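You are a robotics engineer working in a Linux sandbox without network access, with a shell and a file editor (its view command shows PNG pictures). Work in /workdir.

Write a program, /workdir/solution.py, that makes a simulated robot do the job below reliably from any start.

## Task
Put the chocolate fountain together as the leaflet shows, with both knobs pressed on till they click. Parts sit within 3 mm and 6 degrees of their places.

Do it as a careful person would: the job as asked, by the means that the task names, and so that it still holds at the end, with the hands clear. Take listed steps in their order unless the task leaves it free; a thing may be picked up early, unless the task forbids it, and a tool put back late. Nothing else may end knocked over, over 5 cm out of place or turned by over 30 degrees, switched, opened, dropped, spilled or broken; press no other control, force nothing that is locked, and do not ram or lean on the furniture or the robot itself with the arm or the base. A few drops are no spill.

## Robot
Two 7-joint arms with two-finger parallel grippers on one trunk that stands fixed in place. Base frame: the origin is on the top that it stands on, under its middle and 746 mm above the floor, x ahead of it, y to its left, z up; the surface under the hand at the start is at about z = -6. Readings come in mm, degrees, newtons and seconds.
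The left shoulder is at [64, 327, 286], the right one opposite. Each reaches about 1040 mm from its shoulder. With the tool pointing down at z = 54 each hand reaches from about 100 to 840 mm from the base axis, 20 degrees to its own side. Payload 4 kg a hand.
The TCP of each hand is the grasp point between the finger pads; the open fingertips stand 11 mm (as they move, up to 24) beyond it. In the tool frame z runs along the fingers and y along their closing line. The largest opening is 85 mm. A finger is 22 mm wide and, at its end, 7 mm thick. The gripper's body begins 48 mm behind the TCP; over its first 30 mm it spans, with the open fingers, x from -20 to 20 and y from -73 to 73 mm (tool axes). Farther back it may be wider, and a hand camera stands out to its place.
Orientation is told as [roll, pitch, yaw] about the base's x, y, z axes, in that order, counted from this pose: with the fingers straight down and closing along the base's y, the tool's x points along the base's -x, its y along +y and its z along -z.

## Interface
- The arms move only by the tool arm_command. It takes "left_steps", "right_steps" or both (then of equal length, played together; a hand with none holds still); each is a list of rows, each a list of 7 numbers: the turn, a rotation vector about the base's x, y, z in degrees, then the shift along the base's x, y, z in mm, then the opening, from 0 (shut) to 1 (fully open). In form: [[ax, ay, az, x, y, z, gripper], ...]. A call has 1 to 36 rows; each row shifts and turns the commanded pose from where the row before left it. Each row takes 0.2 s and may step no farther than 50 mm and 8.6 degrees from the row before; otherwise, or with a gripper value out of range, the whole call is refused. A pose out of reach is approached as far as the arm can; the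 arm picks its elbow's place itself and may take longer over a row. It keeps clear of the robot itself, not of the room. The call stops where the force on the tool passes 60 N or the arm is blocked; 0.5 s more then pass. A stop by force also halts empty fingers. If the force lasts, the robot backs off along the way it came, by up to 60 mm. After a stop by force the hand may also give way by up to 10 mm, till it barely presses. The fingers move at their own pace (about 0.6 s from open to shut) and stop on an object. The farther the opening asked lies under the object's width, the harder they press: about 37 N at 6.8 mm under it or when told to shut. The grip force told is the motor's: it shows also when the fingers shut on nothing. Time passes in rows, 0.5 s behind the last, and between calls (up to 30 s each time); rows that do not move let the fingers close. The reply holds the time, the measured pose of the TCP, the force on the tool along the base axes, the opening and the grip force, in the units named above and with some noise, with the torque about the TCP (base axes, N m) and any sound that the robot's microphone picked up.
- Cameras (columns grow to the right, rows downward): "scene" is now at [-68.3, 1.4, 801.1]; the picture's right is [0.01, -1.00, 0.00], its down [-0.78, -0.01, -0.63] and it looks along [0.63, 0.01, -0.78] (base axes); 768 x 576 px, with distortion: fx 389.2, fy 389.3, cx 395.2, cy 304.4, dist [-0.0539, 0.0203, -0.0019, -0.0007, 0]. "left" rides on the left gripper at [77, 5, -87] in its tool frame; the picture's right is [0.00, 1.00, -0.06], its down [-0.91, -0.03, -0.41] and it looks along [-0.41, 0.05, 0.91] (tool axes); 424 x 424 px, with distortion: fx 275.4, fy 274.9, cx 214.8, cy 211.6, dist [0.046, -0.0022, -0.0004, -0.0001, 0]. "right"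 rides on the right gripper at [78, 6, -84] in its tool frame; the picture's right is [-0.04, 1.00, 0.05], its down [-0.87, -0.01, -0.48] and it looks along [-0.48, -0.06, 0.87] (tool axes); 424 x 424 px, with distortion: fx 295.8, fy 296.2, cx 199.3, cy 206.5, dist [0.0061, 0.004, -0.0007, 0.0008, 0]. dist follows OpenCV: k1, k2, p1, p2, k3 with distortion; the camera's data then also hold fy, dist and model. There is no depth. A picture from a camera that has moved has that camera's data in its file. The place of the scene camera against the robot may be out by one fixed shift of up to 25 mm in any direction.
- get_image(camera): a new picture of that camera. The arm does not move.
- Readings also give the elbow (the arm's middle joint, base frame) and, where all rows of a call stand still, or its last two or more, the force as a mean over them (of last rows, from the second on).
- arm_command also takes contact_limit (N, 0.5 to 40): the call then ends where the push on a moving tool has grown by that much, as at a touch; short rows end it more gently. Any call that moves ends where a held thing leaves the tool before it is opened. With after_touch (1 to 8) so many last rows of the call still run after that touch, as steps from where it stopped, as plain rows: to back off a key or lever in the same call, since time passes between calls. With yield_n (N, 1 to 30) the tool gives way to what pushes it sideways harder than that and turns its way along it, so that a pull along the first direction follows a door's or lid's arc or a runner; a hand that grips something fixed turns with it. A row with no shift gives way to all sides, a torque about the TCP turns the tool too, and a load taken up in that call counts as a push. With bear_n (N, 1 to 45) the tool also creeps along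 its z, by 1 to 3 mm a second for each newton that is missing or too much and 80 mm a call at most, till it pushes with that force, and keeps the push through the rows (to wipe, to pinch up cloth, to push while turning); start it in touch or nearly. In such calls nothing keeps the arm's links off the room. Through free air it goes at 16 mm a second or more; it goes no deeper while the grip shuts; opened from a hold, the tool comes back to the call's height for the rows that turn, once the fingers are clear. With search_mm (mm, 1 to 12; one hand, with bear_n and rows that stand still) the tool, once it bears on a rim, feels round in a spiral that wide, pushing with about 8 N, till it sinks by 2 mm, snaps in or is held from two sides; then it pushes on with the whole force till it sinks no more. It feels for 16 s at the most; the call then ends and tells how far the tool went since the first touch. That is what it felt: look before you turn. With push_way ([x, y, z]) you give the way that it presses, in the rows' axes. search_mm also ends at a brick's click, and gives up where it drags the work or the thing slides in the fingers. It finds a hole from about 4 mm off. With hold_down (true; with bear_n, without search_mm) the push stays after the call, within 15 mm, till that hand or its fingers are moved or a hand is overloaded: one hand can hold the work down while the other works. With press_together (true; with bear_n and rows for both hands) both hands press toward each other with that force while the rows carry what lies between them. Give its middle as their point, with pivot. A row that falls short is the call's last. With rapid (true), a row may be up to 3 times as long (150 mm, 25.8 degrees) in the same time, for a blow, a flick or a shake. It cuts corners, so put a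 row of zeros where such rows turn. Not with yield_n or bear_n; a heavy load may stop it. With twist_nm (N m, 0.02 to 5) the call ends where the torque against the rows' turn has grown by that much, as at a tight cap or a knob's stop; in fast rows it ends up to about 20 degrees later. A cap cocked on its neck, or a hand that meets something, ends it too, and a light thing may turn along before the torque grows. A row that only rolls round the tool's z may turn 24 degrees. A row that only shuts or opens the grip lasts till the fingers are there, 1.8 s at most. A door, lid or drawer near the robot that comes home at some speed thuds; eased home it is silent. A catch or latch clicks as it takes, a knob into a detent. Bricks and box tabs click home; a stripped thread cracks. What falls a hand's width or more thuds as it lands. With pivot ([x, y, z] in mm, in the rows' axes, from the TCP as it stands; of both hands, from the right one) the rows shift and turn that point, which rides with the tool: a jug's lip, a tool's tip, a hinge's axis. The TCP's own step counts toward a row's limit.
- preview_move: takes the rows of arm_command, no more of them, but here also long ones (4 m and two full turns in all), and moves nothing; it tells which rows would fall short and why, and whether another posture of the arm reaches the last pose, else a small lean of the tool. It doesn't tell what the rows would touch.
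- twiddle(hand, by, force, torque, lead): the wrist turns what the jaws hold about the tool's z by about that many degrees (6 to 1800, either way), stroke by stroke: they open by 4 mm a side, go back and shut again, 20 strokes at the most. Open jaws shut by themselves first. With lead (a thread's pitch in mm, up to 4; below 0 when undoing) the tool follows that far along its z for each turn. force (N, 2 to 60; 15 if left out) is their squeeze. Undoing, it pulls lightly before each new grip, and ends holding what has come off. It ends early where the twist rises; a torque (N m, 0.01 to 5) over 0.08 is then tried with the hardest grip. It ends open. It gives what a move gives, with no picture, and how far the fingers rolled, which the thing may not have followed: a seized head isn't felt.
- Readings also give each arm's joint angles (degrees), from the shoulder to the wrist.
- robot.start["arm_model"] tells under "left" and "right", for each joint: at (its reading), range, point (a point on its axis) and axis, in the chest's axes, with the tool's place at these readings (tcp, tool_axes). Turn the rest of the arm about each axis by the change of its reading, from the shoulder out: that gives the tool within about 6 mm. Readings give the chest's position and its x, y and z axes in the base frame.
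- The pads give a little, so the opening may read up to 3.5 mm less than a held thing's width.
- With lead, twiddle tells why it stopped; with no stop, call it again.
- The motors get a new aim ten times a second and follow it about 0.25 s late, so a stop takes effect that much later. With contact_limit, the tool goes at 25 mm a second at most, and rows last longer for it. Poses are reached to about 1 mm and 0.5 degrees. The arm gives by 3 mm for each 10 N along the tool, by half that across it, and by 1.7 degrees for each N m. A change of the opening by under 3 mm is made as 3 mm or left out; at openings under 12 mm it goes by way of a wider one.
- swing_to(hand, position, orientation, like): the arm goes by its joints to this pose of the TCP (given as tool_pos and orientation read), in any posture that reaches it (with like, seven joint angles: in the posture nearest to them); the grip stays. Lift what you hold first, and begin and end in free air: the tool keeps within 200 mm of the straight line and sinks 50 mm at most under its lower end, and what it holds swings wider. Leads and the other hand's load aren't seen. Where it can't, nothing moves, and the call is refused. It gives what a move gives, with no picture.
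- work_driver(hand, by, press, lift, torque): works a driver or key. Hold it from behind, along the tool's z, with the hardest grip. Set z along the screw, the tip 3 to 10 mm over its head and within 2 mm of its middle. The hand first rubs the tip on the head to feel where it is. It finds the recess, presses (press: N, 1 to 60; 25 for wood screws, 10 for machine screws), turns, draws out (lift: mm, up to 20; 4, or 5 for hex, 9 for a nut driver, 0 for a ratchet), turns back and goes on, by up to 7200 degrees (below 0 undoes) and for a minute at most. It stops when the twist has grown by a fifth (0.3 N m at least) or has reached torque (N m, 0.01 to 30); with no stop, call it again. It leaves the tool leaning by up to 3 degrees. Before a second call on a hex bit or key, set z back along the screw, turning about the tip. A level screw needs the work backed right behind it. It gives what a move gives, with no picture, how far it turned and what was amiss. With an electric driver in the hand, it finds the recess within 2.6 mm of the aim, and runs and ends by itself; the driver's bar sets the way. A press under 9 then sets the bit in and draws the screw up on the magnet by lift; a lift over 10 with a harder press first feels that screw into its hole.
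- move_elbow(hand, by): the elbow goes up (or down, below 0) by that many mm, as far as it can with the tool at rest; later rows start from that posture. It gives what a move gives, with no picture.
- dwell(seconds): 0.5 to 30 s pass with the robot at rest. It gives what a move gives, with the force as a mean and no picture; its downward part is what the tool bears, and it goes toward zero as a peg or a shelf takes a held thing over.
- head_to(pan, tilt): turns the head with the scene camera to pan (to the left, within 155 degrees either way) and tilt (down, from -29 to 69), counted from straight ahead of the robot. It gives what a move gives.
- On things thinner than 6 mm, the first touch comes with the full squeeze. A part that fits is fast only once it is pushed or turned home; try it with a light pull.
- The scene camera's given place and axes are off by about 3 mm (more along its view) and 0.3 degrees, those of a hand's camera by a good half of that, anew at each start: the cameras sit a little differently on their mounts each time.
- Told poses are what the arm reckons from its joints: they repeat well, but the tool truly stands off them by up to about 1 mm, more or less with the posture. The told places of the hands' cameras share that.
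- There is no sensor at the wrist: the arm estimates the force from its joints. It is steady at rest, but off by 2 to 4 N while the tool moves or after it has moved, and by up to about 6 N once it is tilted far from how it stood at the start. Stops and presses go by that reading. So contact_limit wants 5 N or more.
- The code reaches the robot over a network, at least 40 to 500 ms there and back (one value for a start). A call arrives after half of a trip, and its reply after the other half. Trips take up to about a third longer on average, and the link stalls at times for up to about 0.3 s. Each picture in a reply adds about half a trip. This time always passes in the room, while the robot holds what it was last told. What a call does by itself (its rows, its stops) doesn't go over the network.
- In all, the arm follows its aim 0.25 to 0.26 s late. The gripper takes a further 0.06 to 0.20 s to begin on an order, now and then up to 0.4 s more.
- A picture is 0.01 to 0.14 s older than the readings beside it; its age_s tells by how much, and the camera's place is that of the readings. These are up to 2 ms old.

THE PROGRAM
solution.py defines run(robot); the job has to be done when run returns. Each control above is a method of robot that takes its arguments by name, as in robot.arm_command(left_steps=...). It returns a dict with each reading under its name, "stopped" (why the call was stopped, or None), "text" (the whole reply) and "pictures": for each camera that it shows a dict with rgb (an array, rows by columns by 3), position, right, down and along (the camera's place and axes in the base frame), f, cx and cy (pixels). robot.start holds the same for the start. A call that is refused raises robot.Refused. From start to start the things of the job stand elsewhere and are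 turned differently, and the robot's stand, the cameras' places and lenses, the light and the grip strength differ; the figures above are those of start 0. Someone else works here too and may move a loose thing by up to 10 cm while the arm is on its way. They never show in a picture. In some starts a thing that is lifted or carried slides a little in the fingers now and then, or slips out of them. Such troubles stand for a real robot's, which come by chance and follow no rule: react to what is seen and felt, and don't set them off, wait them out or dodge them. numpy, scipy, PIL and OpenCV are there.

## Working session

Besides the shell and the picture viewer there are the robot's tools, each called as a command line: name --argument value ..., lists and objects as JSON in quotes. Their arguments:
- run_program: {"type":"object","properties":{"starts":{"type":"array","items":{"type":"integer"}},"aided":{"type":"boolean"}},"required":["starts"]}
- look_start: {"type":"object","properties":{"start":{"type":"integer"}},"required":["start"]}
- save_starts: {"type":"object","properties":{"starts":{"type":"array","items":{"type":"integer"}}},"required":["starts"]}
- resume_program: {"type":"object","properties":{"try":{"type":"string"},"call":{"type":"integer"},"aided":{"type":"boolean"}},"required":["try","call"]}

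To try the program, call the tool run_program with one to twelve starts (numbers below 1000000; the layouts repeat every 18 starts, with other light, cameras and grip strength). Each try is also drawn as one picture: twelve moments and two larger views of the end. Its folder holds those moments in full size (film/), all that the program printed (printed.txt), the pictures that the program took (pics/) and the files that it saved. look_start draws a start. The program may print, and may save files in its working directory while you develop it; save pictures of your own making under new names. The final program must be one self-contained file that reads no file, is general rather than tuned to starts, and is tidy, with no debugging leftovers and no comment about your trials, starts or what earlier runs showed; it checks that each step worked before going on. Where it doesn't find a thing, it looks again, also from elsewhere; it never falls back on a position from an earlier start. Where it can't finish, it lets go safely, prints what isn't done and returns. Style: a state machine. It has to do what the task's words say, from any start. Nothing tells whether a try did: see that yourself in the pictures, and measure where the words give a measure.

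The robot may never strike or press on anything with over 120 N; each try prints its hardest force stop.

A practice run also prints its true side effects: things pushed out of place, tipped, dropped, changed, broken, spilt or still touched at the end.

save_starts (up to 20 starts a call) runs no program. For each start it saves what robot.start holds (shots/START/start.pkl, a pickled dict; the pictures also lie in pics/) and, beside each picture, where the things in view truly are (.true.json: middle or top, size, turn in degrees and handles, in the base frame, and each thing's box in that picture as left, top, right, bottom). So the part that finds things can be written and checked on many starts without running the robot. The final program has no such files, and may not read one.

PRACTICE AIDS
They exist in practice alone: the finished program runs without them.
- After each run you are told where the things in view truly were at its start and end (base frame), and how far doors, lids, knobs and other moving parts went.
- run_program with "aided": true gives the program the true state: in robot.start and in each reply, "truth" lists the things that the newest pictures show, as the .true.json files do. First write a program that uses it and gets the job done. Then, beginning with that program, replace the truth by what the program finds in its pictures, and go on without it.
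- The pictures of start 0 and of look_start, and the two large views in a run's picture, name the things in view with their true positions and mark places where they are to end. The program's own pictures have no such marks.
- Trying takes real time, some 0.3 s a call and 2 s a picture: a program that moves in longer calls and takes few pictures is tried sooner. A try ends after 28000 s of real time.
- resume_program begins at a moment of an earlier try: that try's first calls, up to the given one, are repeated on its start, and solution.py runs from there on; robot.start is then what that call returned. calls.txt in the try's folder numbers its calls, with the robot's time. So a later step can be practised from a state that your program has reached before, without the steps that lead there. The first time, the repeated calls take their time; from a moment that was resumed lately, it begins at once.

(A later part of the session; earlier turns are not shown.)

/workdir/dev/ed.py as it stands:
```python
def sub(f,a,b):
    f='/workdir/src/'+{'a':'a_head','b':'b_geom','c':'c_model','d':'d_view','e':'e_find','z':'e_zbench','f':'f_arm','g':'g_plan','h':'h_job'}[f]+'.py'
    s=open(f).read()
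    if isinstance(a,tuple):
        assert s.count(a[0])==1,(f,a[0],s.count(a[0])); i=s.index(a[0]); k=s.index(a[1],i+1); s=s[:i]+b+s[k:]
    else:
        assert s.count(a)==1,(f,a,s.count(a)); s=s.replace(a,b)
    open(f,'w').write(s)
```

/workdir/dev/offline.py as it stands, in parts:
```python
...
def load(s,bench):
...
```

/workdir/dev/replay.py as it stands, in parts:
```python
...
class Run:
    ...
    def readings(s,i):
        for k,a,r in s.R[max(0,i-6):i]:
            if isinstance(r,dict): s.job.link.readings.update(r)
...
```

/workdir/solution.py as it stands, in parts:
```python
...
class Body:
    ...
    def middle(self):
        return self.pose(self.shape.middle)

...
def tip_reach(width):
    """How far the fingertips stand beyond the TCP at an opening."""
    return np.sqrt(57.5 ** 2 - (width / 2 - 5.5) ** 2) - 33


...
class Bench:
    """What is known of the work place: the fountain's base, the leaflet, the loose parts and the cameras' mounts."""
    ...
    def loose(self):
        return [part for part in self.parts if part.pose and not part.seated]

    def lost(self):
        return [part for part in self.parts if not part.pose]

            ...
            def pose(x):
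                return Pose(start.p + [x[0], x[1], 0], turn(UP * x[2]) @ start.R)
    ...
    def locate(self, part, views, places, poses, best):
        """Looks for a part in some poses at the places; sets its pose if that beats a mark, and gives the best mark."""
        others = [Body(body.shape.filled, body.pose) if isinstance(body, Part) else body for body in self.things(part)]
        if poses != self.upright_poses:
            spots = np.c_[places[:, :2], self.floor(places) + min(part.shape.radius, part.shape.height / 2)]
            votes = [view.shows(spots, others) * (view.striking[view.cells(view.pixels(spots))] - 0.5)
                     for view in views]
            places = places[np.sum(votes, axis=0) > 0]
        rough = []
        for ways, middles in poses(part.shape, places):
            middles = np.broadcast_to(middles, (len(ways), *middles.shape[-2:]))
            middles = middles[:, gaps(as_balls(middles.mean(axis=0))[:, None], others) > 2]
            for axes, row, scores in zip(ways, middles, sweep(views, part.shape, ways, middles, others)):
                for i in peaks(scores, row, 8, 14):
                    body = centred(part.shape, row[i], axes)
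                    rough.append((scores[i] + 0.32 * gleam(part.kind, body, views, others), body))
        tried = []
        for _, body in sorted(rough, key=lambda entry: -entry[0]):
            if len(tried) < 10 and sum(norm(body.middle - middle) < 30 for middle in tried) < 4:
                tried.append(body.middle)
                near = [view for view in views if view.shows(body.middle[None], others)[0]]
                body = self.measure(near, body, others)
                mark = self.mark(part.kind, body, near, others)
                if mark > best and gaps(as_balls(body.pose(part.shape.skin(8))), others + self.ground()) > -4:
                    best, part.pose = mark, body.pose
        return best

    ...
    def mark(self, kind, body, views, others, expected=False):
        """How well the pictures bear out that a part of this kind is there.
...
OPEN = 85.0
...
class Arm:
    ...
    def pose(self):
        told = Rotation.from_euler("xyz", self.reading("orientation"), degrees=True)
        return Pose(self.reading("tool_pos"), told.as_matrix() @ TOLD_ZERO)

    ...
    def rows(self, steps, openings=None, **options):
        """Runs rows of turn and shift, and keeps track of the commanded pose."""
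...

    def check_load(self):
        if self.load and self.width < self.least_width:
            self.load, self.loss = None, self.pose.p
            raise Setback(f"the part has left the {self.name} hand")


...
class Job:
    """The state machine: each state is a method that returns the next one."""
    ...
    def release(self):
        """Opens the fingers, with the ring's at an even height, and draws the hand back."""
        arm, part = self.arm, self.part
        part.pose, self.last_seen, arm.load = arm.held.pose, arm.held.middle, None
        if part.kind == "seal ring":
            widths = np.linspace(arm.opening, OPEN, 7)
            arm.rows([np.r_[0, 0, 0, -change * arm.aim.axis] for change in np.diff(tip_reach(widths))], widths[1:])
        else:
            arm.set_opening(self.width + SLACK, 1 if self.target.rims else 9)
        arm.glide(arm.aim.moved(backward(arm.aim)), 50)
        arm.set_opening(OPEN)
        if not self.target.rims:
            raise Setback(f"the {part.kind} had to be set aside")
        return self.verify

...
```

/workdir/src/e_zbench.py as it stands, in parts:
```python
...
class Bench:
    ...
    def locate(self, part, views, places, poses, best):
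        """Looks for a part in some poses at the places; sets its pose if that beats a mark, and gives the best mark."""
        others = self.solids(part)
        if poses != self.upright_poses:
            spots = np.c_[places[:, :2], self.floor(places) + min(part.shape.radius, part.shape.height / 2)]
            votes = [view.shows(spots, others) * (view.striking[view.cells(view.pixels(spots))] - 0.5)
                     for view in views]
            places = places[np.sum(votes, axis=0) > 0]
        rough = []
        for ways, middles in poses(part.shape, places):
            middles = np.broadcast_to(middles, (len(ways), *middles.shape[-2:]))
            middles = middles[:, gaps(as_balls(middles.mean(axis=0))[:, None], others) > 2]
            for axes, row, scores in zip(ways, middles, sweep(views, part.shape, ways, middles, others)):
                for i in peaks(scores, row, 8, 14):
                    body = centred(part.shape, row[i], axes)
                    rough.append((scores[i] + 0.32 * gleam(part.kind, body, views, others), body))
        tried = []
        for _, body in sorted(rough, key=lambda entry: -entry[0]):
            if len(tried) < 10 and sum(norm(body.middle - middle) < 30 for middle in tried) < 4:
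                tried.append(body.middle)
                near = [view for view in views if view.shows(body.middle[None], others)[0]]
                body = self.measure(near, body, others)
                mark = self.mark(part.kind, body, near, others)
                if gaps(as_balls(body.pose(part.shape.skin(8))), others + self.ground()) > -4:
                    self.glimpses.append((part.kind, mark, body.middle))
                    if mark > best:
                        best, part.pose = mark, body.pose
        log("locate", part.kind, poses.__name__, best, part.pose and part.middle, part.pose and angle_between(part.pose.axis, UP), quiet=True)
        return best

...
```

View /tmp/s1.png

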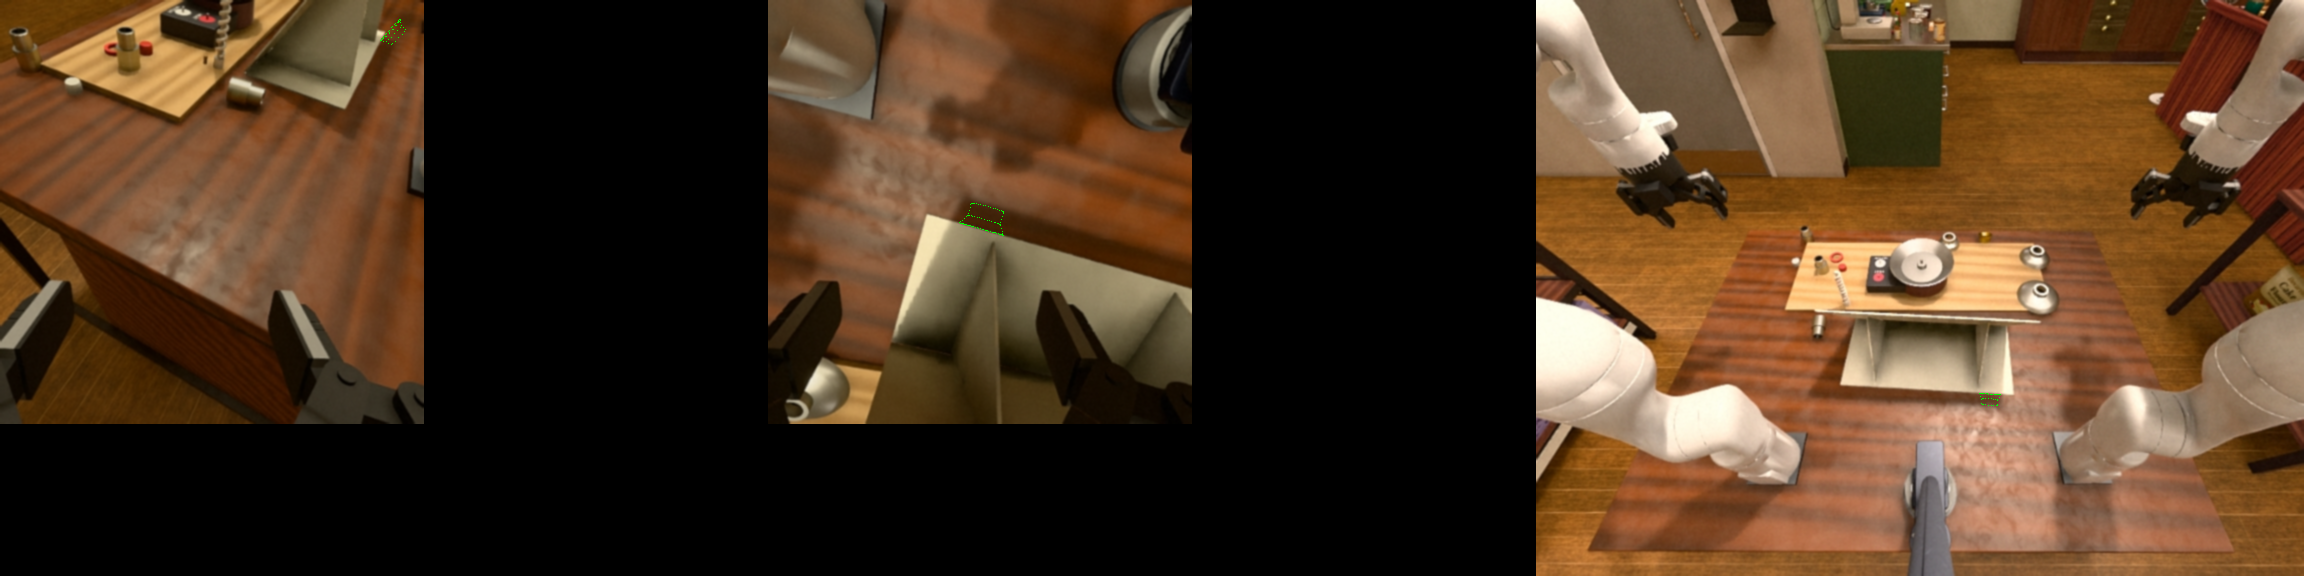

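```bash
cd /workdir; python3 - <<'E'
exec(open('/workdir/dev/ed.py').read())
sub('z','''                    if mark > best:
''','''                    if mark > best and len(near) > 1:
''')
sub('z','''        """Looks for a part in some poses at the places; sets its pose if that beats a mark, and gives the best mark."""
''','''        """Looks for a part in some poses at the places, and gives the best mark.

        The part's pose is set where two or more views show it better than the best mark so far.
        """
''')
E
kill -- -$(cat /tmp/bash_jobs.1000/756b248b8d53/pid); cat /tmp/bash_jobs.1000/756b248b8d53/stdout | tail -n +3
cat src/*.py dev/debug.py > solution.py; python3 -c "import solution"
```

```text
gone1 ['crown'] [array([313.29, 634.81,  13.92])] [(0.36, 'crown', array([313., 635.,  14.])), (0.31, 'crown', array([ 421., -110.,   14.])), (0.26, 'crown', array([194.,  35.,  15.])), (0.26, 'crown', array([199.,  60.,  12.]))]
```

run_program --starts '[113]' --aided true

```text
start 113: the program ran to its end; ended at 1020 s after 472 calls; force stops 0; side effects: none; picture: runs/027_start113/film.png
truly, at the start (base frame, mm): seal ring middle [654.0, 307.0, 7.0]; auger middle [469.0, 243.0, 77.0], turned 115.0 degrees; tower tube middle [748.0, 423.0, 20.0], turned 144.0 degrees; large fountain tier middle [496.0, -326.0, 22.0], turned -44.0 degrees; tower tube middle [387.0, 309.0, 9.0], turned 96.0 degrees; medium fountain tier middle [655.0, -347.0, 22.0], turned 164.0 degrees; tower tube middle [599.0, 340.0, 33.0], turned -162.0 degrees; small fountain tier middle [718.0, -65.0, 22.0], turned 129.0 degrees; fountain crown middle [744.0, -191.0, 10.0], turned 150.0 degrees; heat knob middle [605.0, 278.0, 12.0], turned 175.0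 degrees; motor knob middle [640.0, 439.0, -1.0], turned -142.0 degrees; chocolate fountain leaflet middle [315.0, 3.0, 128.0], turned 87.0 degrees; chocolate fountain base middle [569.0, 59.0, 47.0], turned 90.0 degrees; fountain work board middle [587.0, 33.0, 5.0], turned 90.0 degrees
truly, at the end (base frame, mm): large fountain tier middle [569.0, 24.0, 99.0], turned 13.0 degrees; tower tube middle [569.0, 24.0, 195.0], turned 85.0 degrees; medium fountain tier middle [569.0, 24.0, 149.0], turned -175.0 degrees; small fountain tier middle [569.0, 24.0, 199.0], turned 138.0 degrees; fountain crown middle [569.0, 24.0, 229.0], turned -178.0 degrees; heat knob middle [542.0, 154.0, 50.0], turned 156.0 degrees; motor knob middle [597.0, 153.0, 50.0], turned -172.0 degrees
The fountain is put together, and both knobs have clicked.
```

```bash
cd /workdir; grep -n -E "SURVEY|SEARCH|locate crown|hunch|SETBACK|STOP|REFUSED|plan" runs/027_start113/log.txt | head -40; cat dev/mkresume.py; cat dev/final.py; python3 dev/final.py 027
```

```text
7:q[55] locate crown upright_poses 0.45 [ 743.09 -191.28   11.18] 23.38
13:q[55] locate crown fallen_poses 0.48 [ 743.09 -191.28   11.18] 23.38
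14:q[55] locate crown propped_poses 0.51 [ 743.09 -191.28   11.18] 23.38
15:[55] SURVEY [568.12  23.41   4.4 ] 92.52 cpu 79.08 lost []
16:[55] == plan seal ring left [654. 306.   7.] tilt 0 az -10 cost 0.13 0.56 cpu 0.47 clock 137.70
32:[90] == plan auger left [469. 244.  78.] tilt 0 az 84 cost 0.19 1.06 cpu 0.24 clock 230.30
49:[124] == plan tube left [748. 423.  20.] tilt 52 az -70 cost 0.36 3.50 cpu 5.47 clock 299.50
69:[163] == plan large tier right [ 496. -326.   22.] tilt 52 az 260 cost 0.56 3.95 cpu 1.13 clock 388.90
86:[197] == plan tube left [600. 340.  33.] tilt 45 az 260 cost 0.31 2.99 cpu 3.82 clock 467.90
106:[235] == plan medium tier right [ 654. -347.   22.] tilt 45 az 90 cost 0.32 2.99 cpu 0.87 clock 543.50
123:[266] == plan tube right [387. 309.   9.] tilt 70 az 185 cost 0.47 6.60 cpu 2.36 clock 602.80
129:[282] REFUSED swing_to it found no way there; nothing moved
144:[309] == plan small tier right [717. -65.  22.] tilt 15 az 10 cost 0.16 1.26 cpu 0.25 clock 685.40
161:[344] == plan crown right [ 743. -191.   11.] tilt 30 az 0 cost 0.13 2.09 cpu 0.43 clock 757.80
178:[377] == plan heat knob left [605. 278.  13.] tilt 0 az 110 cost 0.14 0.53 cpu 0.35 clock 820.50
198:[426] == plan motor knob left [640. 438.  -0.] tilt 0 az 100 cost 0.13 0.50 cpu 0.61 clock 927.60
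import sys,pickle,base64,glob
run,call=sys.argv[1],int(sys.argv[2])
S=pickle.load(open(f'/workdir/runs/{run}/snap.pkl','rb'))
start,R=pickle.load(open(f'/workdir/runs/{run}/rec.pkl','rb'))
k=max(i for i in S if i<=call)
import numpy as np
def plain(x):
    if isinstance(x,np.ndarray): return x.tolist()
    if isinstance(x,np.generic): return x.item()
    if isinstance(x,dict): return {a:plain(b) for a,b in x.items()}
    if isinstance(x,(list,tuple)): return [plain(b) for b in x]
    return x
extra={n:plain(start[n]) for n in start if n in('arm_model','chest position','chest axes')}
src=''.join(open(f).read() for f in sorted(glob.glob('/workdir/src/*.py')))+open('/workdir/dev/debug.py').read()
src+=f'''
_S={plain(S[k])!r}
_X={extra!r}
def _P(p): return None if p is None else Pose(p[0],np.array(p[1]))
_init=Link.__init__
def _li(self,robot):
    _init(self,robot)
    for k,v in _X.items(): self.readings.setdefault(k,v)
    self.readings.setdefault('pictures',{{}})
Link.__init__=_li
def overview(self):
    b=self.bench; b.fountain=b.board=_P(_S['fountain']); b.scale=_S['scale']; b.mounts.update({{k:_P(v) for k,v in _S['mounts'].items()}})
    b.board_tints={{k:np.array(v) for k,v in _S['tints'].items()}}; b.leaflet=[Body(Block(l,h),_P(p)) for l,h,p in _S['leaflet']]
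    sh=part_shapes(b.scale)
    for k,p,s in _S['parts']:
        q=Part(k,sh[k]); q.pose=_P(p); q.seated=s; b.parts.append(q)
    self.todo=self.todo[11-_S['todo']:]; self.unseen=[]; self.arm=self.arms[_S['arm']=='right']
    held=b.parts[_S['part']]; held.pose=None; self.last_seen=self.arm.pose.p
    for a in self.arms: a.opening=a.width; a.set_opening(OPEN)
    _J[:]=[self,'overview']
    return self.choose
Job.overview=overview
'''
open('/workdir/solution.py','w').write(src)
print(k,S[k]['state'],S[k]['todo'])
import pickle,glob,numpy as np,sys
for d in sorted(glob.glob('/workdir/runs/'+sys.argv[1])):
    st,R=pickle.load(open(d+'/rec.pkl','rb')); S=pickle.load(open(d+'/snap.pkl','rb')); S=S[max(S)]; p,Rm=S['fountain']; s=S['scale']
    want={'seal ring':(0,0,63.25),'auger':(0,0,155),'tube1':(0,0,98),'large':(0,0,102),'tube2':(0,0,152),'medium':(0,0,156),'tube3':(0,0,206),'small':(0,0,210),'crown':(0,0,242.3),'heat':(-29.7,140,50),'motor':(29.7,140,50)}
    T={}
    for k,a,r in R:
        if isinstance(r,dict):
            for t in r.get('truth') or []:
                for n,w in want.items():
                    o=np.array(t['centre'])-p-Rm@np.array(w)*s
                    if n.rstrip('123') in t['name'] and np.linalg.norm(o)<12: T[n]=(o,t.get('tilt',0))
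    print(d[-7:],' '.join(f"{n[:3]}{n[-1] if 'tube' in n else ''}:{np.hypot(*T[n][0][:2]):.1f}/{T[n][0][2]:.0f}/{T[n][1]:.0f}" if n in T else n+':-' for n in want))
```

```bash
cd /workdir; python3 dev/final.py '027*'; cat > dev/strict.py <<'E'

_lm=least_mark; _ts=Bench.take_stock; _N=[0]
def _stock(self,views,places,seat=None,kind=None):
    global least_mark
    if not _N[0]: least_mark=lambda k,e=False: _lm(k,e)+(0.17 if k!='auger' or self.scale<0.95 else 0)*(not e)
    _ts(self,views,places,seat,kind); least_mark=_lm
    if not _N[0]:
        self.glimpses+=[('crown',0.9,self.leaflet[2].pose([-120,-130,20]))]
    _N[0]+=1; print('stock',len(views),[p.kind for p in self.lost()])
Bench.take_stock=_stock
def _reach(self):
    print(self.link.readings['clock'],[(p.kind,p.middle.round().tolist()) for p in self.bench.loose()]); return self.finish
Job.reach=_reach
E
cat src/*.py dev/debug.py dev/strict.py > solution.py
```

```text
tart113 sea:2.6/0/0 aug:1.1/0/0 tub1:1.1/-0/0 lar:1.1/0/0 tub2:1.1/-0/0 med:1.1/0/0 tub3:1.1/0/0 sma:1.1/0/0 cro:1.1/0/0 hea:1.1/-1/0 mot:0.7/-1/0
```

run_program --starts '[113,112,109]' --aided true

```text
start 113: the program ran to its end; ended at 539 s after 172 calls; force stops 0; side effects: none; picture: runs/028_start113/film.png
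truly, at the start (base frame, mm): seal ring middle [654.0, 307.0, 7.0]; auger middle [469.0, 243.0, 77.0], turned 115.0 degrees; tower tube middle [748.0, 423.0, 20.0], turned 144.0 degrees; large fountain tier middle [496.0, -326.0, 22.0], turned -44.0 degrees; tower tube middle [387.0, 309.0, 9.0], turned 96.0 degrees; medium fountain tier middle [655.0, -347.0, 22.0], turned 164.0 degrees; tower tube middle [599.0, 340.0, 33.0], turned -162.0 degrees; small fountain tier middle [718.0, -65.0, 22.0], turned 129.0 degrees; fountain crown middle [744.0, -191.0, 10.0], turned 150.0 degrees; heat knob middle [605.0, 278.0, 12.0], turned 175.0 degrees; motor knob middle [640.0, 439.0, -1.0], turned -142.0 degrees; chocolate fountain leaflet middle [315.0, 3.0, 128.0], turned 87.0 degrees; chocolate fountain base middle [569.0, 59.0, 47.0], turned 90.0 degrees; fountain work board middle [587.0, 33.0, 5.0], turned 90.0 degrees
truly, at the end (base frame, mm): seal ring middle [654.0, 307.0, 7.0]; auger middle [469.0, 243.0, 77.0], turned 115.0 degrees; tower tube middle [748.0, 423.0, 20.0], turned 144.0 degrees; large fountain tier middle [496.0, -326.0, 22.0], turned -44.0 degrees; tower tube middle [387.0, 309.0, 9.0], turned 96.0 degrees; medium fountain tier middle [655.0, -347.0, 22.0], turned 164.0 degrees; tower tube middle [599.0, 340.0, 33.0], turned -162.0 degrees; small fountain tier middle [718.0, -65.0, 22.0], turned 129.0 degrees; fountain crown middle [744.0, -191.0, 10.0], turned 150.0 degrees; heat knob middle [605.0, 278.0, 12.0], turned 175.0 degrees; motor knob middle [640.0, 439.0, -1.0], turned -142.0 degrees
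stock 15 ['medium tier', 'tube', 'tube', 'crown', 'auger']
stock 4 ['medium tier', 'tube', 'tube', 'crown', 'auger']
stock 4 ['medium tier', 'tube', 'tube', 'crown']
stock 4 ['medium tier', 'tube', 'crown']
stock 17 ['crown']
stock 4 []
538.6 [('large tier', [496.0, -326.0, 22.0]), ('medium tier', [655.0, -347.0, 22.0]), ('small tier', [717.0, -65.0, 22.0]), ('tube', [599.0, 340.0, 33.0]), ('tube', [388.0, 309.0, 9.0]), ('tube', [748.0, 422.0, 20.0]), ('crown', [743.0, -191.0, 10.0]), ('seal ring', [653.0, 306.0, 7.0]), ('heat knob', [605.0, 278.0, 12.0]), ('motor knob', [640.0, 438.0, -1.0]), ('auger', [469.0, 243.0, 77.0])]
Not done: seal ring, auger, tube, large tier, tube, medium tier, tube, small tier, crown, heat knob, motor knob (None).

start 112: the program ran to its end; ended at 449 s after 156 calls; force stops 0; side effects: none; picture: runs/028_start112/film.png
truly, at the start (base frame, mm): seal ring middle [553.0, 387.0, 12.0]; auger middle [523.0, 196.0, 88.0], turned -26.0 degrees; tower tube middle [636.0, 201.0, 40.0], turned 5.0 degrees; large fountain tier middle [528.0, -230.0, 28.0], turned 54.0 degrees; tower tube middle [514.0, 279.0, 40.0], turned 22.0 degrees; medium fountain tier middle [728.0, -197.0, 28.0], turned -106.0 degrees; tower tube middle [746.0, 128.0, 40.0], turned -40.0 degrees; small fountain tier middle [753.0, -49.0, 28.0], turned 63.0 degrees; fountain crown middle [476.0, -352.0, 22.0], turned 45.0 degrees; heat knob middle [740.0, 298.0, 18.0], turned -148.0 degrees; motor knob middle [606.0, 307.0, 18.0], turned 167.0 degrees; chocolate fountain leaflet middle [317.0, -2.0, 121.0], turned 95.0 degrees; chocolate fountain base middle [591.0, 13.0, 55.0], turned 89.0 degrees; fountain work board middle [611.0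, -15.0, 10.0], turned 89.0 degrees
truly, at the end (base frame, mm): seal ring middle [553.0, 387.0, 12.0]; auger middle [523.0, 196.0, 88.0], turned -26.0 degrees; tower tube middle [636.0, 201.0, 40.0], turned 5.0 degrees; large fountain tier middle [528.0, -230.0, 28.0], turned 54.0 degrees; tower tube middle [514.0, 279.0, 40.0], turned 22.0 degrees; medium fountain tier middle [728.0, -197.0, 28.0], turned -106.0 degrees; tower tube middle [746.0, 128.0, 40.0], turned -40.0 degrees; small fountain tier middle [753.0, -49.0, 28.0], turned 63.0 degrees; fountain crown middle [476.0, -352.0, 22.0], turned 45.0 degrees; heat knob middle [740.0, 298.0, 18.0], turned -148.0 degrees; motor knob middle [606.0, 307.0, 18.0], turned 167.0 degrees
stock 15 ['medium tier', 'tube', 'tube', 'tube', 'crown']
stock 4 ['medium tier', 'tube', 'tube', 'tube', 'crown']
stock 4 ['tube', 'tube', 'tube', 'crown']
stock 4 ['tube', 'tube', 'crown']
stock 17 []
419.6 [('large tier', [528.0, -231.0, 28.0]), ('medium tier', [728.0, -198.0, 28.0]), ('small tier', [754.0, -50.0, 28.0]), ('tube', [636.0, 201.0, 40.0]), ('tube', [515.0, 279.0, 40.0]), ('tube', [747.0, 128.0, 40.0]), ('crown', [476.0, -353.0, 22.0]), ('seal ring', [553.0, 388.0, 12.0]), ('heat knob', [740.0, 298.0, 18.0]), ('motor knob', [606.0, 307.0, 18.0]), ('auger', [523.0, 196.0, 88.0])]
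Not done: seal ring, auger, tube, large tier, tube, medium tier, tube, small tier, crown, heat knob, motor knob (None).

start 109: the program ran to its end; ended at 430 s after 127 calls; force stops 0; side effects: none; picture: runs/028_start109/film.png
truly, at the start (base frame, mm): seal ring middle [600.0, 251.0, 8.0]; auger middle [479.0, 111.0, 82.0], turned 85.0 degrees; tower tube middle [711.0, 34.0, 35.0], turned 64.0 degrees; large fountain tier middle [485.0, -364.0, 23.0], turned -148.0 degrees; tower tube middle [761.0, -106.0, 11.0], turned -90.0 degrees; medium fountain tier middle [663.0, -444.0, 23.0], turned -46.0 degrees; tower tube middle [390.0, 169.0, 11.0], turned -98.0 degrees; small fountain tier middle [701.0, -237.0, 23.0], turned -119.0 degrees; fountain crown middle [488.0, -485.0, 18.0], turned -8.0 degrees; heat knob middle [711.0, 200.0, 14.0], turned -20.0 degrees; motor knob middle [696.0, 256.0, 14.0], turned 87.0 degrees; chocolate fountain leaflet middle [267.0, -161.0, 120.0], turned 89.0 degrees; chocolate fountain base middle [546.0, -107.0, 50.0], turned 87.0 degrees; fountain work board middle [564.0, -135.0, 6.0], turned 87.0 degrees
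truly, at the end (base frame, mm): seal ring middle [600.0, 251.0, 8.0]; auger middle [479.0, 111.0, 82.0], turned 85.0 degrees; tower tube middle [711.0, 34.0, 35.0], turned 64.0 degrees; large fountain tier middle [485.0, -364.0, 23.0], turned -148.0 degrees; tower tube middle [761.0, -106.0, 11.0], turned -90.0 degrees; medium fountain tier middle [663.0, -444.0, 23.0], turned -46.0 degrees; tower tube middle [390.0, 169.0, 11.0], turned -98.0 degrees; small fountain tier middle [701.0, -237.0, 23.0], turned -119.0 degrees; fountain crown middle [488.0, -485.0, 18.0], turned -8.0 degrees; heat knob middle [711.0, 200.0, 14.0], turned -20.0 degrees; motor knob middle [696.0, 256.0, 14.0], turned 87.0 degrees; chocolate fountain leaflet middle [267.0, -161.0, 120.0], turned 89.0 degrees
stock 15 ['medium tier', 'tube', 'tube', 'tube', 'crown', 'motor knob']
stock 4 ['medium tier', 'tube', 'tube', 'tube', 'crown', 'motor knob']
stock 4 ['medium tier', 'tube', 'tube', 'tube', 'crown']
stock 4 ['medium tier', 'tube', 'tube', 'tube']
stock 17 []
429.2 [('large tier', [484.0, -365.0, 24.0]), ('medium tier', [663.0, -445.0, 24.0]), ('small tier', [701.0, -237.0, 24.0]), ('tube', [712.0, 34.0, 35.0]), ('tube', [761.0, -107.0, 10.0]), ('tube', [391.0, 169.0, 10.0]), ('crown', [488.0, -486.0, 18.0]), ('seal ring', [601.0, 251.0, 8.0]), ('heat knob', [711.0, 199.0, 14.0]), ('motor knob', [697.0, 255.0, 14.0]), ('auger', [479.0, 110.0, 82.0])]
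Not done: seal ring, auger, tube, large tier, tube, medium tier, tube, small tier, crown, heat knob, motor knob (None).
```

```bash
cd /workdir; for d in runs/028*; do echo $d; grep -E "SURVEY|SEARCH|hunch|SETBACK|STOP|REFUSED|locate" $d/log.txt | grep -v None | sed -n '/SURVEY/,$p'; done
```

```text
runs/028_start109
[39] SURVEY [ 544.69 -143.66    5.13] 97.14 cpu 1110.89 lost ['medium tier', 'tube', 'tube', 'tube', 'crown', 'motor knob']
[39] hunch [ 143.9  -289.15   11.55]
[51] hunch [696.63 256.04  13.84]
q[62] locate motor knob upright_poses 0.67 [697.03 255.52  13.82] 0.00
[62] hunch [ 487.78 -485.74   18.06]
q[75] locate crown upright_poses 0.64 [ 487.82 -485.54   18.04] 0.00
q[127] locate medium tier upright_poses 0.55 [ 663.11 -445.28   23.58] 0.00
q[127] locate tube upright_poses 0.42 [711.67  33.9   35.23] 0.00
q[127] locate tube fallen_poses 0.45 [711.67  33.9   35.23] 0.00
q[127] locate tube fallen_poses 0.52 [ 761.   -107.13   10.46] 88.46
q[127] locate tube fallen_poses 0.48 [390.65 169.08   9.78] 88.60
q[127] locate tube propped_poses 0.48 [711.67  33.9   35.23] 0.00
[127] SEARCH [ 544.69 -143.66    5.13] 97.14 cpu 131.06 lost []
runs/028_start112
[47] SURVEY [590.86 -24.19   9.03] 99.45 cpu 1023.88 lost ['medium tier', 'tube', 'tube', 'tube', 'crown']
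[47] hunch [ 209.56 -142.21   15.1 ]
[64] hunch [ 728.33 -196.78   27.91]
q[74] locate medium tier upright_poses 0.65 [ 727.96 -196.96   27.92] 0.00
[74] hunch [635.68 200.45  39.84]
q[85] locate tube upright_poses 0.57 [635.85 200.36  39.85] 0.00
q[155] locate tube upright_poses 0.53 [514.5  278.82  39.85] 0.00
q[155] locate tube upright_poses 0.44 [747.32 128.23  39.85] 0.00
q[155] locate crown upright_poses 0.48 [ 475.74 -352.74   22.26] 0.00
q[155] locate tube fallen_poses 0.47 [747.32 128.23  39.85] 0.00
q[155] locate crown fallen_poses 0.51 [ 475.74 -352.74   22.26] 0.00
q[155] locate tube propped_poses 0.50 [747.32 128.23  39.85] 0.00
q[155] locate crown propped_poses 0.54 [ 475.74 -352.74   22.26] 0.00
[155] SEARCH [590.86 -24.19   9.03] 99.45 cpu 35.67 lost []
runs/028_start113
[54] SURVEY [568.33  23.43   4.03] 92.53 cpu 1134.53 lost ['medium tier', 'tube', 'tube', 'crown', 'auger']
[54] hunch [ 188.33 -119.23   11.12]
[65] hunch [469.52 243.12  77.15]
q[76] locate auger upright_poses 0.44 [469.35 242.9   77.11] 0.00
[76] hunch [387.73 308.71   9.12]
q[86] locate tube fallen_poses 0.58 [387.4  308.6    9.38] 89.92
[114] REFUSED swing_to it found no way there; nothing moved
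[116] REFUSED swing_to it found no way there; nothing moved
q[161] locate medium tier upright_poses 0.55 [ 655.14 -347.48   21.61] 0.00
q[161] locate tube upright_poses 0.44 [747.76 422.37  19.76] 0.00
q[161] locate tube fallen_poses 0.47 [747.76 422.37  19.76] 0.00
q[161] locate tube propped_poses 0.50 [747.76 422.37  19.76] 0.00
[161] SEARCH [568.33  23.43   4.03] 92.53 cpu 253.05 lost ['crown']
[161] hunch [ 743.36 -191.83   10.1 ]
q[172] locate crown upright_poses 0.50 [ 743.47 -191.15   10.12] 23.37
q[172] locate crown fallen_poses 0.53 [ 743.47 -191.15   10.12] 23.37
```

```bash
cd /workdir; bash dev/clean.sh; cat dev/ring.py; cat > /tmp/t.py <<'E'
import pickle,glob,numpy as np,sys
from scipy.spatial.transform import Rotation
np.set_printoptions(precision=1,suppress=True,linewidth=190)
for d in sorted(glob.glob('/workdir/runs/019*')+glob.glob('/workdir/runs/027*')+glob.glob('/workdir/runs/016*')):
    st,R=pickle.load(open(d+'/rec.pkl','rb')); SS=pickle.load(open(d+'/snap.pkl','rb')); S=SS[max(SS)]; p,Rm=S['fountain']; s=S['scale']
    ax=[t['centre'][:2] for k,a,r in R[-150:] if isinstance(r,dict) for t in r.get('truth') or [] if ('tube' in t['name'] or 'tier' in t['name'] or 'auger' in t['name']) and np.hypot(*(np.array(t['centre'])-p)[:2])<3]
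    ax=np.mean(ax,axis=0) if ax else p[:2]
    v=[i for i in SS if SS[i]['state']=='verify' and SS[i]['todo']==11]
    if not v: continue
    i=max(v); r=R[i-1][2]; arm=SS[i]['arm']; T=Rotation.from_euler('xyz',r[arm+'_orientation'],degrees=True).as_matrix()@np.diag([-1,1,-1])
    out=[];last=None
    for n,(k,a,r) in enumerate(R):
        if isinstance(r,dict) and n>i-22:
            for t in r.get('truth') or []:
                if 'ring' in t['name'] and t['centre']!=last and np.hypot(*(np.array(t['centre'][:2])-ax))<9:
                    last=t['centre']; o=np.r_[np.array(last[:2])-ax,0]; out.append(f"{n+1-i}:({o@T[:,0]:.1f},{o@T[:,1]:.1f},{last[2]-p[2]-63.25*s:.0f})"); tt=t
    print(d[-7:],round(s,2),' '.join(out))
print(tt)
E
python3 /tmp/t.py
```

```text
unused local outline {'eye'}
2007 lines; triple blanks 0
import pickle,glob,numpy as np,sys
for d in sorted(glob.glob('/workdir/runs/'+sys.argv[1])):
    st,R=pickle.load(open(d+'/rec.pkl','rb')); SS=pickle.load(open(d+'/snap.pkl','rb')); S=SS[max(SS)]; p,Rm=S['fountain']; s=S['scale']
    last=None; out=[]; cen=[]; ser=[]
    for i,(k,a,r) in enumerate(R):
        if isinstance(r,dict):
            Z=SS[min([n for n in SS if n>i] or [max(SS)])]
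            for t in r.get('truth') or []:
                o=np.array(t['centre'])-p
                if np.hypot(*o[:2])<5 and t['name']!='seal ring' and Z['state']=='grasp': cen.append(o[:2])
                if t['name']=='seal ring' and np.hypot(*o[:2])<8 and o[2]<68*s:
                    if last is None or np.linalg.norm(o[:2]-last)>1.1: ser.append((i+1,11-Z['todo'],Z['state'][0],o[:2])); last=o[:2]
                    end=o[:2]
    c=np.mean(cen,axis=0) if cen else np.zeros(2)
    print(d[-2:],c.round(1),' '.join(f"| {i} s{n}{z} {(o-c).round(1)}" for i,n,z,o in ser),'END',np.hypot(*(end-c)).round(1))Traceback (most recent call last):
  File "/tmp/t.py", line 10, in <module>
    i=max(v); r=R[i-1][2]; arm=SS[i]['arm']; T=Rotation.from_euler('xyz',r[arm+'_orientation'],degrees=True).as_matrix()@np.diag([-1,1,-1])
                                                                         ~^^^^^^^^^^^^^^^^^^^^
KeyError: 'left_orientation'
```

```bash
cd /workdir; sed -i "s/i=max(v); r=R\[i-1\]\[2\];/i=max(v); r=[x[2] for x in R[:i] if isinstance(x[2],dict) and 'left_orientation' in x[2]][-1];/" /tmp/t.py; python3 /tmp/t.py
```

```text
start73 0.97 -20:(0.1,0.2,46) -16:(1.1,0.2,46) -15:(1.1,-0.8,21) -13:(1.1,-0.8,22) -11:(1.1,-0.8,18) -10:(1.1,-0.8,15) -8:(1.1,-0.8,9) -7:(1.1,-0.8,10) -6:(1.1,-0.8,1) -5:(1.1,0.2,1) -4:(0.1,1.2,1) 71:(0.1,2.2,1) 72:(0.1,1.2,1) 101:(2.1,0.2,1) 102:(2.1,1.2,1) 103:(2.1,0.2,1) 104:(3.1,0.2,1) 105:(2.1,-0.8,1) 147:(3.1,0.2,1)
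start74 0.99 -20:(-0.0,0.4,46) -16:(1.0,0.6,46) -15:(1.0,0.6,22) -13:(1.0,0.6,21) -12:(1.0,0.6,22) -11:(1.0,0.6,18) -10:(1.0,0.6,15) -8:(1.0,0.6,10) -7:(1.0,0.6,9) -6:(1.0,0.6,1) -4:(-0.6,-1.7,1) 111:(-0.5,-2.7,1) 114:(0.5,-2.5,1) 139:(-0.5,-2.7,1)
start75 0.96 -20:(0.6,-0.0,46) -15:(0.6,-0.0,21) -13:(0.6,-0.0,22) -11:(0.6,-0.0,18) -10:(0.6,-0.0,16) -8:(0.9,0.9,11) -6:(-0.4,0.3,2) -5:(0.9,0.9,2) -4:(-1.0,-1.6,1) 97:(-2.0,-1.2,1)
start76 0.99 -20:(0.2,1.2,46) -16:(2.0,-0.0,46) -15:(0.7,0.3,21) -11:(0.7,0.3,17) -10:(0.7,0.3,14) -8:(0.7,0.3,10) -6:(0.7,0.3,0) -4:(-0.8,2.9,0) -3:(-0.3,2.1,0) 95:(-1.2,1.6,0) 97:(-1.7,2.5,0) 98:(-2.6,2.0,0) 149:(-2.9,0.6,0) 153:(-2.4,-0.3,0)
start77 0.92 -20:(1.3,-0.5,44) -16:(2.0,0.3,44) -15:(1.3,-0.5,21) -14:(1.3,-0.5,20) -12:(0.6,0.2,20) -11:(0.6,0.2,16) -10:(0.6,0.2,14) -8:(0.6,0.2,9) -7:(0.6,0.2,10) -6:(-0.1,-0.6,1) -5:(-0.1,-0.6,0) -4:(-0.3,2.3,0) 73:(2.1,-1.1,0) 74:(0.8,-2.6,0) 75:(1.5,-1.9,0) 104:(2.1,-1.1,0) 105:(-0.7,-1.3,0)
start78 0.93 -20:(0.6,-0.0,43) -15:(0.6,-0.0,20) -11:(0.1,-0.9,15) -10:(0.1,-0.9,13) -9:(0.6,-0.0,13) -8:(0.6,-0.0,8) -7:(0.6,-0.0,9) -6:(0.6,-0.0,0) -4:(0.4,-2.3,0) 157:(-0.4,-1.8,0) 191:(-2.5,0.6,0) 192:(-1.2,1.0,0)
start85 0.93 -20:(0.6,-0.4,44) -19:(0.6,-0.4,45) -15:(0.7,0.6,21) -11:(1.7,0.4,17) -10:(0.7,0.6,14) -8:(0.7,0.6,9) -7:(0.7,0.6,10) -6:(0.7,0.6,2) -5:(0.7,0.6,1) -4:(0.1,2.7,1)
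start86 0.96 -20:(1.0,0.7,45) -16:(0.2,0.2,45) -15:(-0.5,-0.3,22) -11:(-0.5,-0.3,18) -10:(1.0,0.7,1) -5:(0.5,1.6,1) -4:(1.0,0.7,1) 96:(0.1,2.5,1) 97:(0.5,1.6,1) 98:(1.3,2.1,1) 102:(1.7,1.2,1) 103:(0.5,1.6,1) 105:(1.3,2.1,1) 106:(0.5,1.6,1) 107:(1.7,1.2,1) 108:(1.3,2.1,1) 109:(0.1,2.5,1) 110:(1.7,1.2,1) 114:(1.3,2.1,1) 116:(1.7,1.2,1) 117:(1.3,2.1,1) 120:(1.7,1.2,1) 121:(1.3,2.1,1) 122:(1.7,1.2,1) 124:(1.3,2.1,1) 125:(1.7,1.2,1) 126:(0.1,2.5,1) 129:(1.7,1.2,1) 130:(0.1,2.5,1)
start87 1.0 -20:(1.2,1.0,45) -16:(0.4,0.4,44) -15:(0.4,0.4,19) -13:(0.4,0.4,20) -12:(-0.2,1.2,20) -11:(-0.2,1.2,16) -10:(-0.2,1.2,13) -8:(-0.2,1.2,8) -6:(-0.2,1.2,0) -4:(-0.1,2.6,0) 66:(-2.3,2.1,0)
start88 0.93 -20:(-0.7,0.1,44) -16:(0.3,0.1,44) -15:(0.3,1.1,19) -14:(0.3,1.1,20) -12:(1.3,1.1,20) -11:(1.3,1.1,15) -10:(1.3,0.1,8) -8:(1.3,0.1,4) -6:(1.3,1.1,1) -5:(2.3,1.1,1) -4:(0.3,3.1,0) 71:(0.3,2.1,0) 72:(0.3,3.1,0) 73:(-0.7,2.1,0)
start89 0.94 -20:(0.3,0.1,45) -19:(0.1,-0.9,45) -18:(0.3,0.1,45) -16:(0.5,1.1,45) -15:(0.5,1.1,20) -14:(0.3,0.1,21) -13:(0.5,1.1,21) -11:(0.5,1.1,17) -10:(0.5,1.1,14) -8:(0.5,1.1,9) -6:(0.5,1.1,1) -5:(0.5,1.1,0) -4:(-0.0,-1.9,0) 388:(0.8,-3.0,0)
start90 0.97 -20:(2.0,-0.9,43) -16:(0.4,0.7,43) -15:(0.4,0.7,19) -12:(-0.4,0.3,19) -11:(-0.4,0.3,15) -10:(-1.3,-0.0,9) -8:(-1.3,-0.0,5) -6:(-1.3,-0.0,0) -5:(-1.3,-0.0,-1) -4:(0.5,-2.5,-1) 101:(1.4,-2.2,-1) 103:(1.1,-1.2,-1) 104:(2.0,-0.9,-1) 139:(1.1,-1.2,-1) 141:(2.0,-0.9,-1)
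start91 0.97 -20:(0.6,0.5,45) -15:(0.6,0.5,21) -11:(0.6,0.5,16) -10:(0.6,0.5,14) -8:(0.6,0.5,9) -6:(0.6,0.5,0) -4:(-0.4,-2.4,0) 67:(0.9,-1.8,0)
start92 0.99 -20:(1.0,-0.2,47) -15:(1.0,0.8,21) -12:(1.0,0.8,22) -11:(1.0,0.8,18) -10:(1.0,0.8,15) -8:(1.0,-0.2,9) -7:(1.0,-0.2,10) -6:(1.0,0.8,1) -4:(-0.0,1.8,1) 69:(3.0,0.8,1) 70:(3.0,-0.2,1) 96:(1.0,1.8,1)
start93 0.96 -20:(1.1,0.6,45) -16:(-0.8,-0.1,45) -15:(-0.8,-0.1,21) -11:(0.2,0.2,17) -10:(0.2,0.2,15) -8:(-0.8,-0.1,10) -6:(-0.8,-0.1,1) -5:(-1.1,0.8,1) -4:(-1.0,-2.4,1)
start94 1.0 -20:(1.0,0.1,46) -16:(1.7,0.8,46) -15:(2.4,-0.0,22) -11:(1.7,0.8,17) -10:(1.7,0.8,15) -8:(1.7,0.8,10) -6:(1.0,0.1,1) -5:(1.7,0.8,0) -4:(0.1,-1.9,0) 66:(1.5,-2.1,0) 96:(0.8,-1.3,0) 131:(1.5,-2.1,0) 134:(2.3,-1.4,0) 135:(1.5,-2.1,0)
start95 0.92 -20:(0.3,-1.2,43) -16:(0.9,-0.5,43) -15:(0.2,0.2,18) -14:(0.2,0.2,19) -12:(0.9,-0.5,18) -11:(0.2,0.2,15) -10:(-0.5,-0.6,14) -8:(-0.5,-0.6,8) -6:(0.2,0.2,1) -5:(0.9,-0.5,0) -4:(-0.7,2.3,-1) 66:(-1.4,1.5,-1) 141:(-0.7,2.3,-1)
start96 0.93 -20:(-0.6,0.4,44) -16:(0.2,1.1,44) -15:(-0.6,0.4,20) -14:(0.2,1.1,21) -11:(0.8,0.3,16) -10:(1.4,-0.5,9) -8:(0.8,0.3,5) -6:(0.8,0.3,1) -5:(1.6,0.9,1) -4:(-0.5,1.8,-0) 108:(-1.2,1.2,-0) 112:(-1.9,2.0,-0) 149:(-1.1,2.6,-0) 150:(-0.5,1.8,-0)
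tart113 0.93 -20:(0.2,-0.2,44) -15:(0.2,-0.2,20) -13:(0.8,0.6,20) -11:(1.6,-0.1,16) -10:(1.0,-0.8,14) -8:(0.2,-0.2,9) -6:(0.8,0.6,1) -5:(1.6,-0.1,0) -4:(-0.0,2.6,0) 69:(-0.7,1.9,0) 137:(0.7,2.0,0) 140:(2.9,1.5,0) 141:(2.1,2.1,0)
{'name': 'seal ring', 'centre': [569.0, 21.0, 63.0], 'corners': [[577.0, 40.0, 60.0], [553.0, 33.0, 60.0], [559.0, 4.0, 60.0], [586.0, 12.0, 60.0]], 'top_z': 66.0}
```

```bash
cd /workdir; cp -r src src_022; python3 - <<'E'
exec(open('/workdir/dev/ed.py').read())
sub('f','''    def check_load(self):
''','''    def spread(self, width, count):
        """Changes the opening in some steps, with the fingertips kept at their height."""
        widths = np.linspace(self.opening, width, count + 1)
        self.rows([np.r_[0, 0, 0, -change * self.aim.axis] for change in np.diff(tip_reach(widths))], widths[1:])

    def check_load(self):
''')
sub('h','''            widths = np.linspace(arm.opening, OPEN, 7)
            arm.rows([np.r_[0, 0, 0, -change * arm.aim.axis] for change in np.diff(tip_reach(widths))], widths[1:])
''','''            for width, count in ((self.width + 11, 3), (self.width + 1, 3), (OPEN, 6)):
                arm.spread(width, count)
''')
sub('h','''        """Opens the fingers, with the ring's at an even height, and draws the hand back."""
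''','''        """Opens the fingers and draws the hand back; the ring, which springs aside, is first nudged to the middle."""
''')
E
cat > dev/ringonly.py <<'E'

_adv=Job.advance
def _a(self):
    _adv(self); self.todo=[]; return self.report
Job.advance=_a
E
cat src/*.py dev/debug.py dev/ringonly.py > solution.py
cat > dev/ring2.py <<'E'
import pickle,glob,numpy as np,sys
from scipy.spatial.transform import Rotation
for d in sorted(glob.glob('/workdir/runs/'+sys.argv[1])):
    st,R=pickle.load(open(d+'/rec.pkl','rb')); SS=pickle.load(open(d+'/snap.pkl','rb')); S=SS[max(SS)]; p,Rm=S['fountain']; s=S['scale']
    b=[t for k,a,r in R if isinstance(r,dict) for t in r.get('truth') or [] if 'base' in t['name']][-1]
    ax=(np.mean(b['corners'],axis=0) if 'corners' in b else np.array(b['centre']))[:2]-38.45*s*Rm[:2,1]
    v=[i for i in SS if SS[i]['state']=='verify' and SS[i]['todo']==11]
    if not v: continue
    i=max(v); r=[x[2] for x in R[:i] if isinstance(x[2],dict) and 'left_orientation' in x[2]][-1]; arm=SS[i]['arm']; T=Rotation.from_euler('xyz',r[arm+'_orientation'],degrees=True).as_matrix()@np.diag([-1,1,-1])
    out=[]
    for n,(k,a,r) in enumerate(R):
        if isinstance(r,dict) and i-9<n<i-2:
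            for t in r.get('truth') or []:
                if 'ring' in t['name']:
                    c=np.mean([t['centre']]+t['corners'],axis=0); c=np.array(t['centre']); o=np.r_[c[:2]-ax,0]; out.append(f"[{r[arm+'_gripper_width']-46*s:.1f} {r[arm+'_finger_force']:.0f}N]({o@T[:,0]:.1f},{o@T[:,1]:.1f},{c[2]-p[2]-63.25*s:.0f})")
    print(d[-3:],round(s,2),(ax-p[:2]).round(1),' '.join(out))
E
```

```text
(no output)
```

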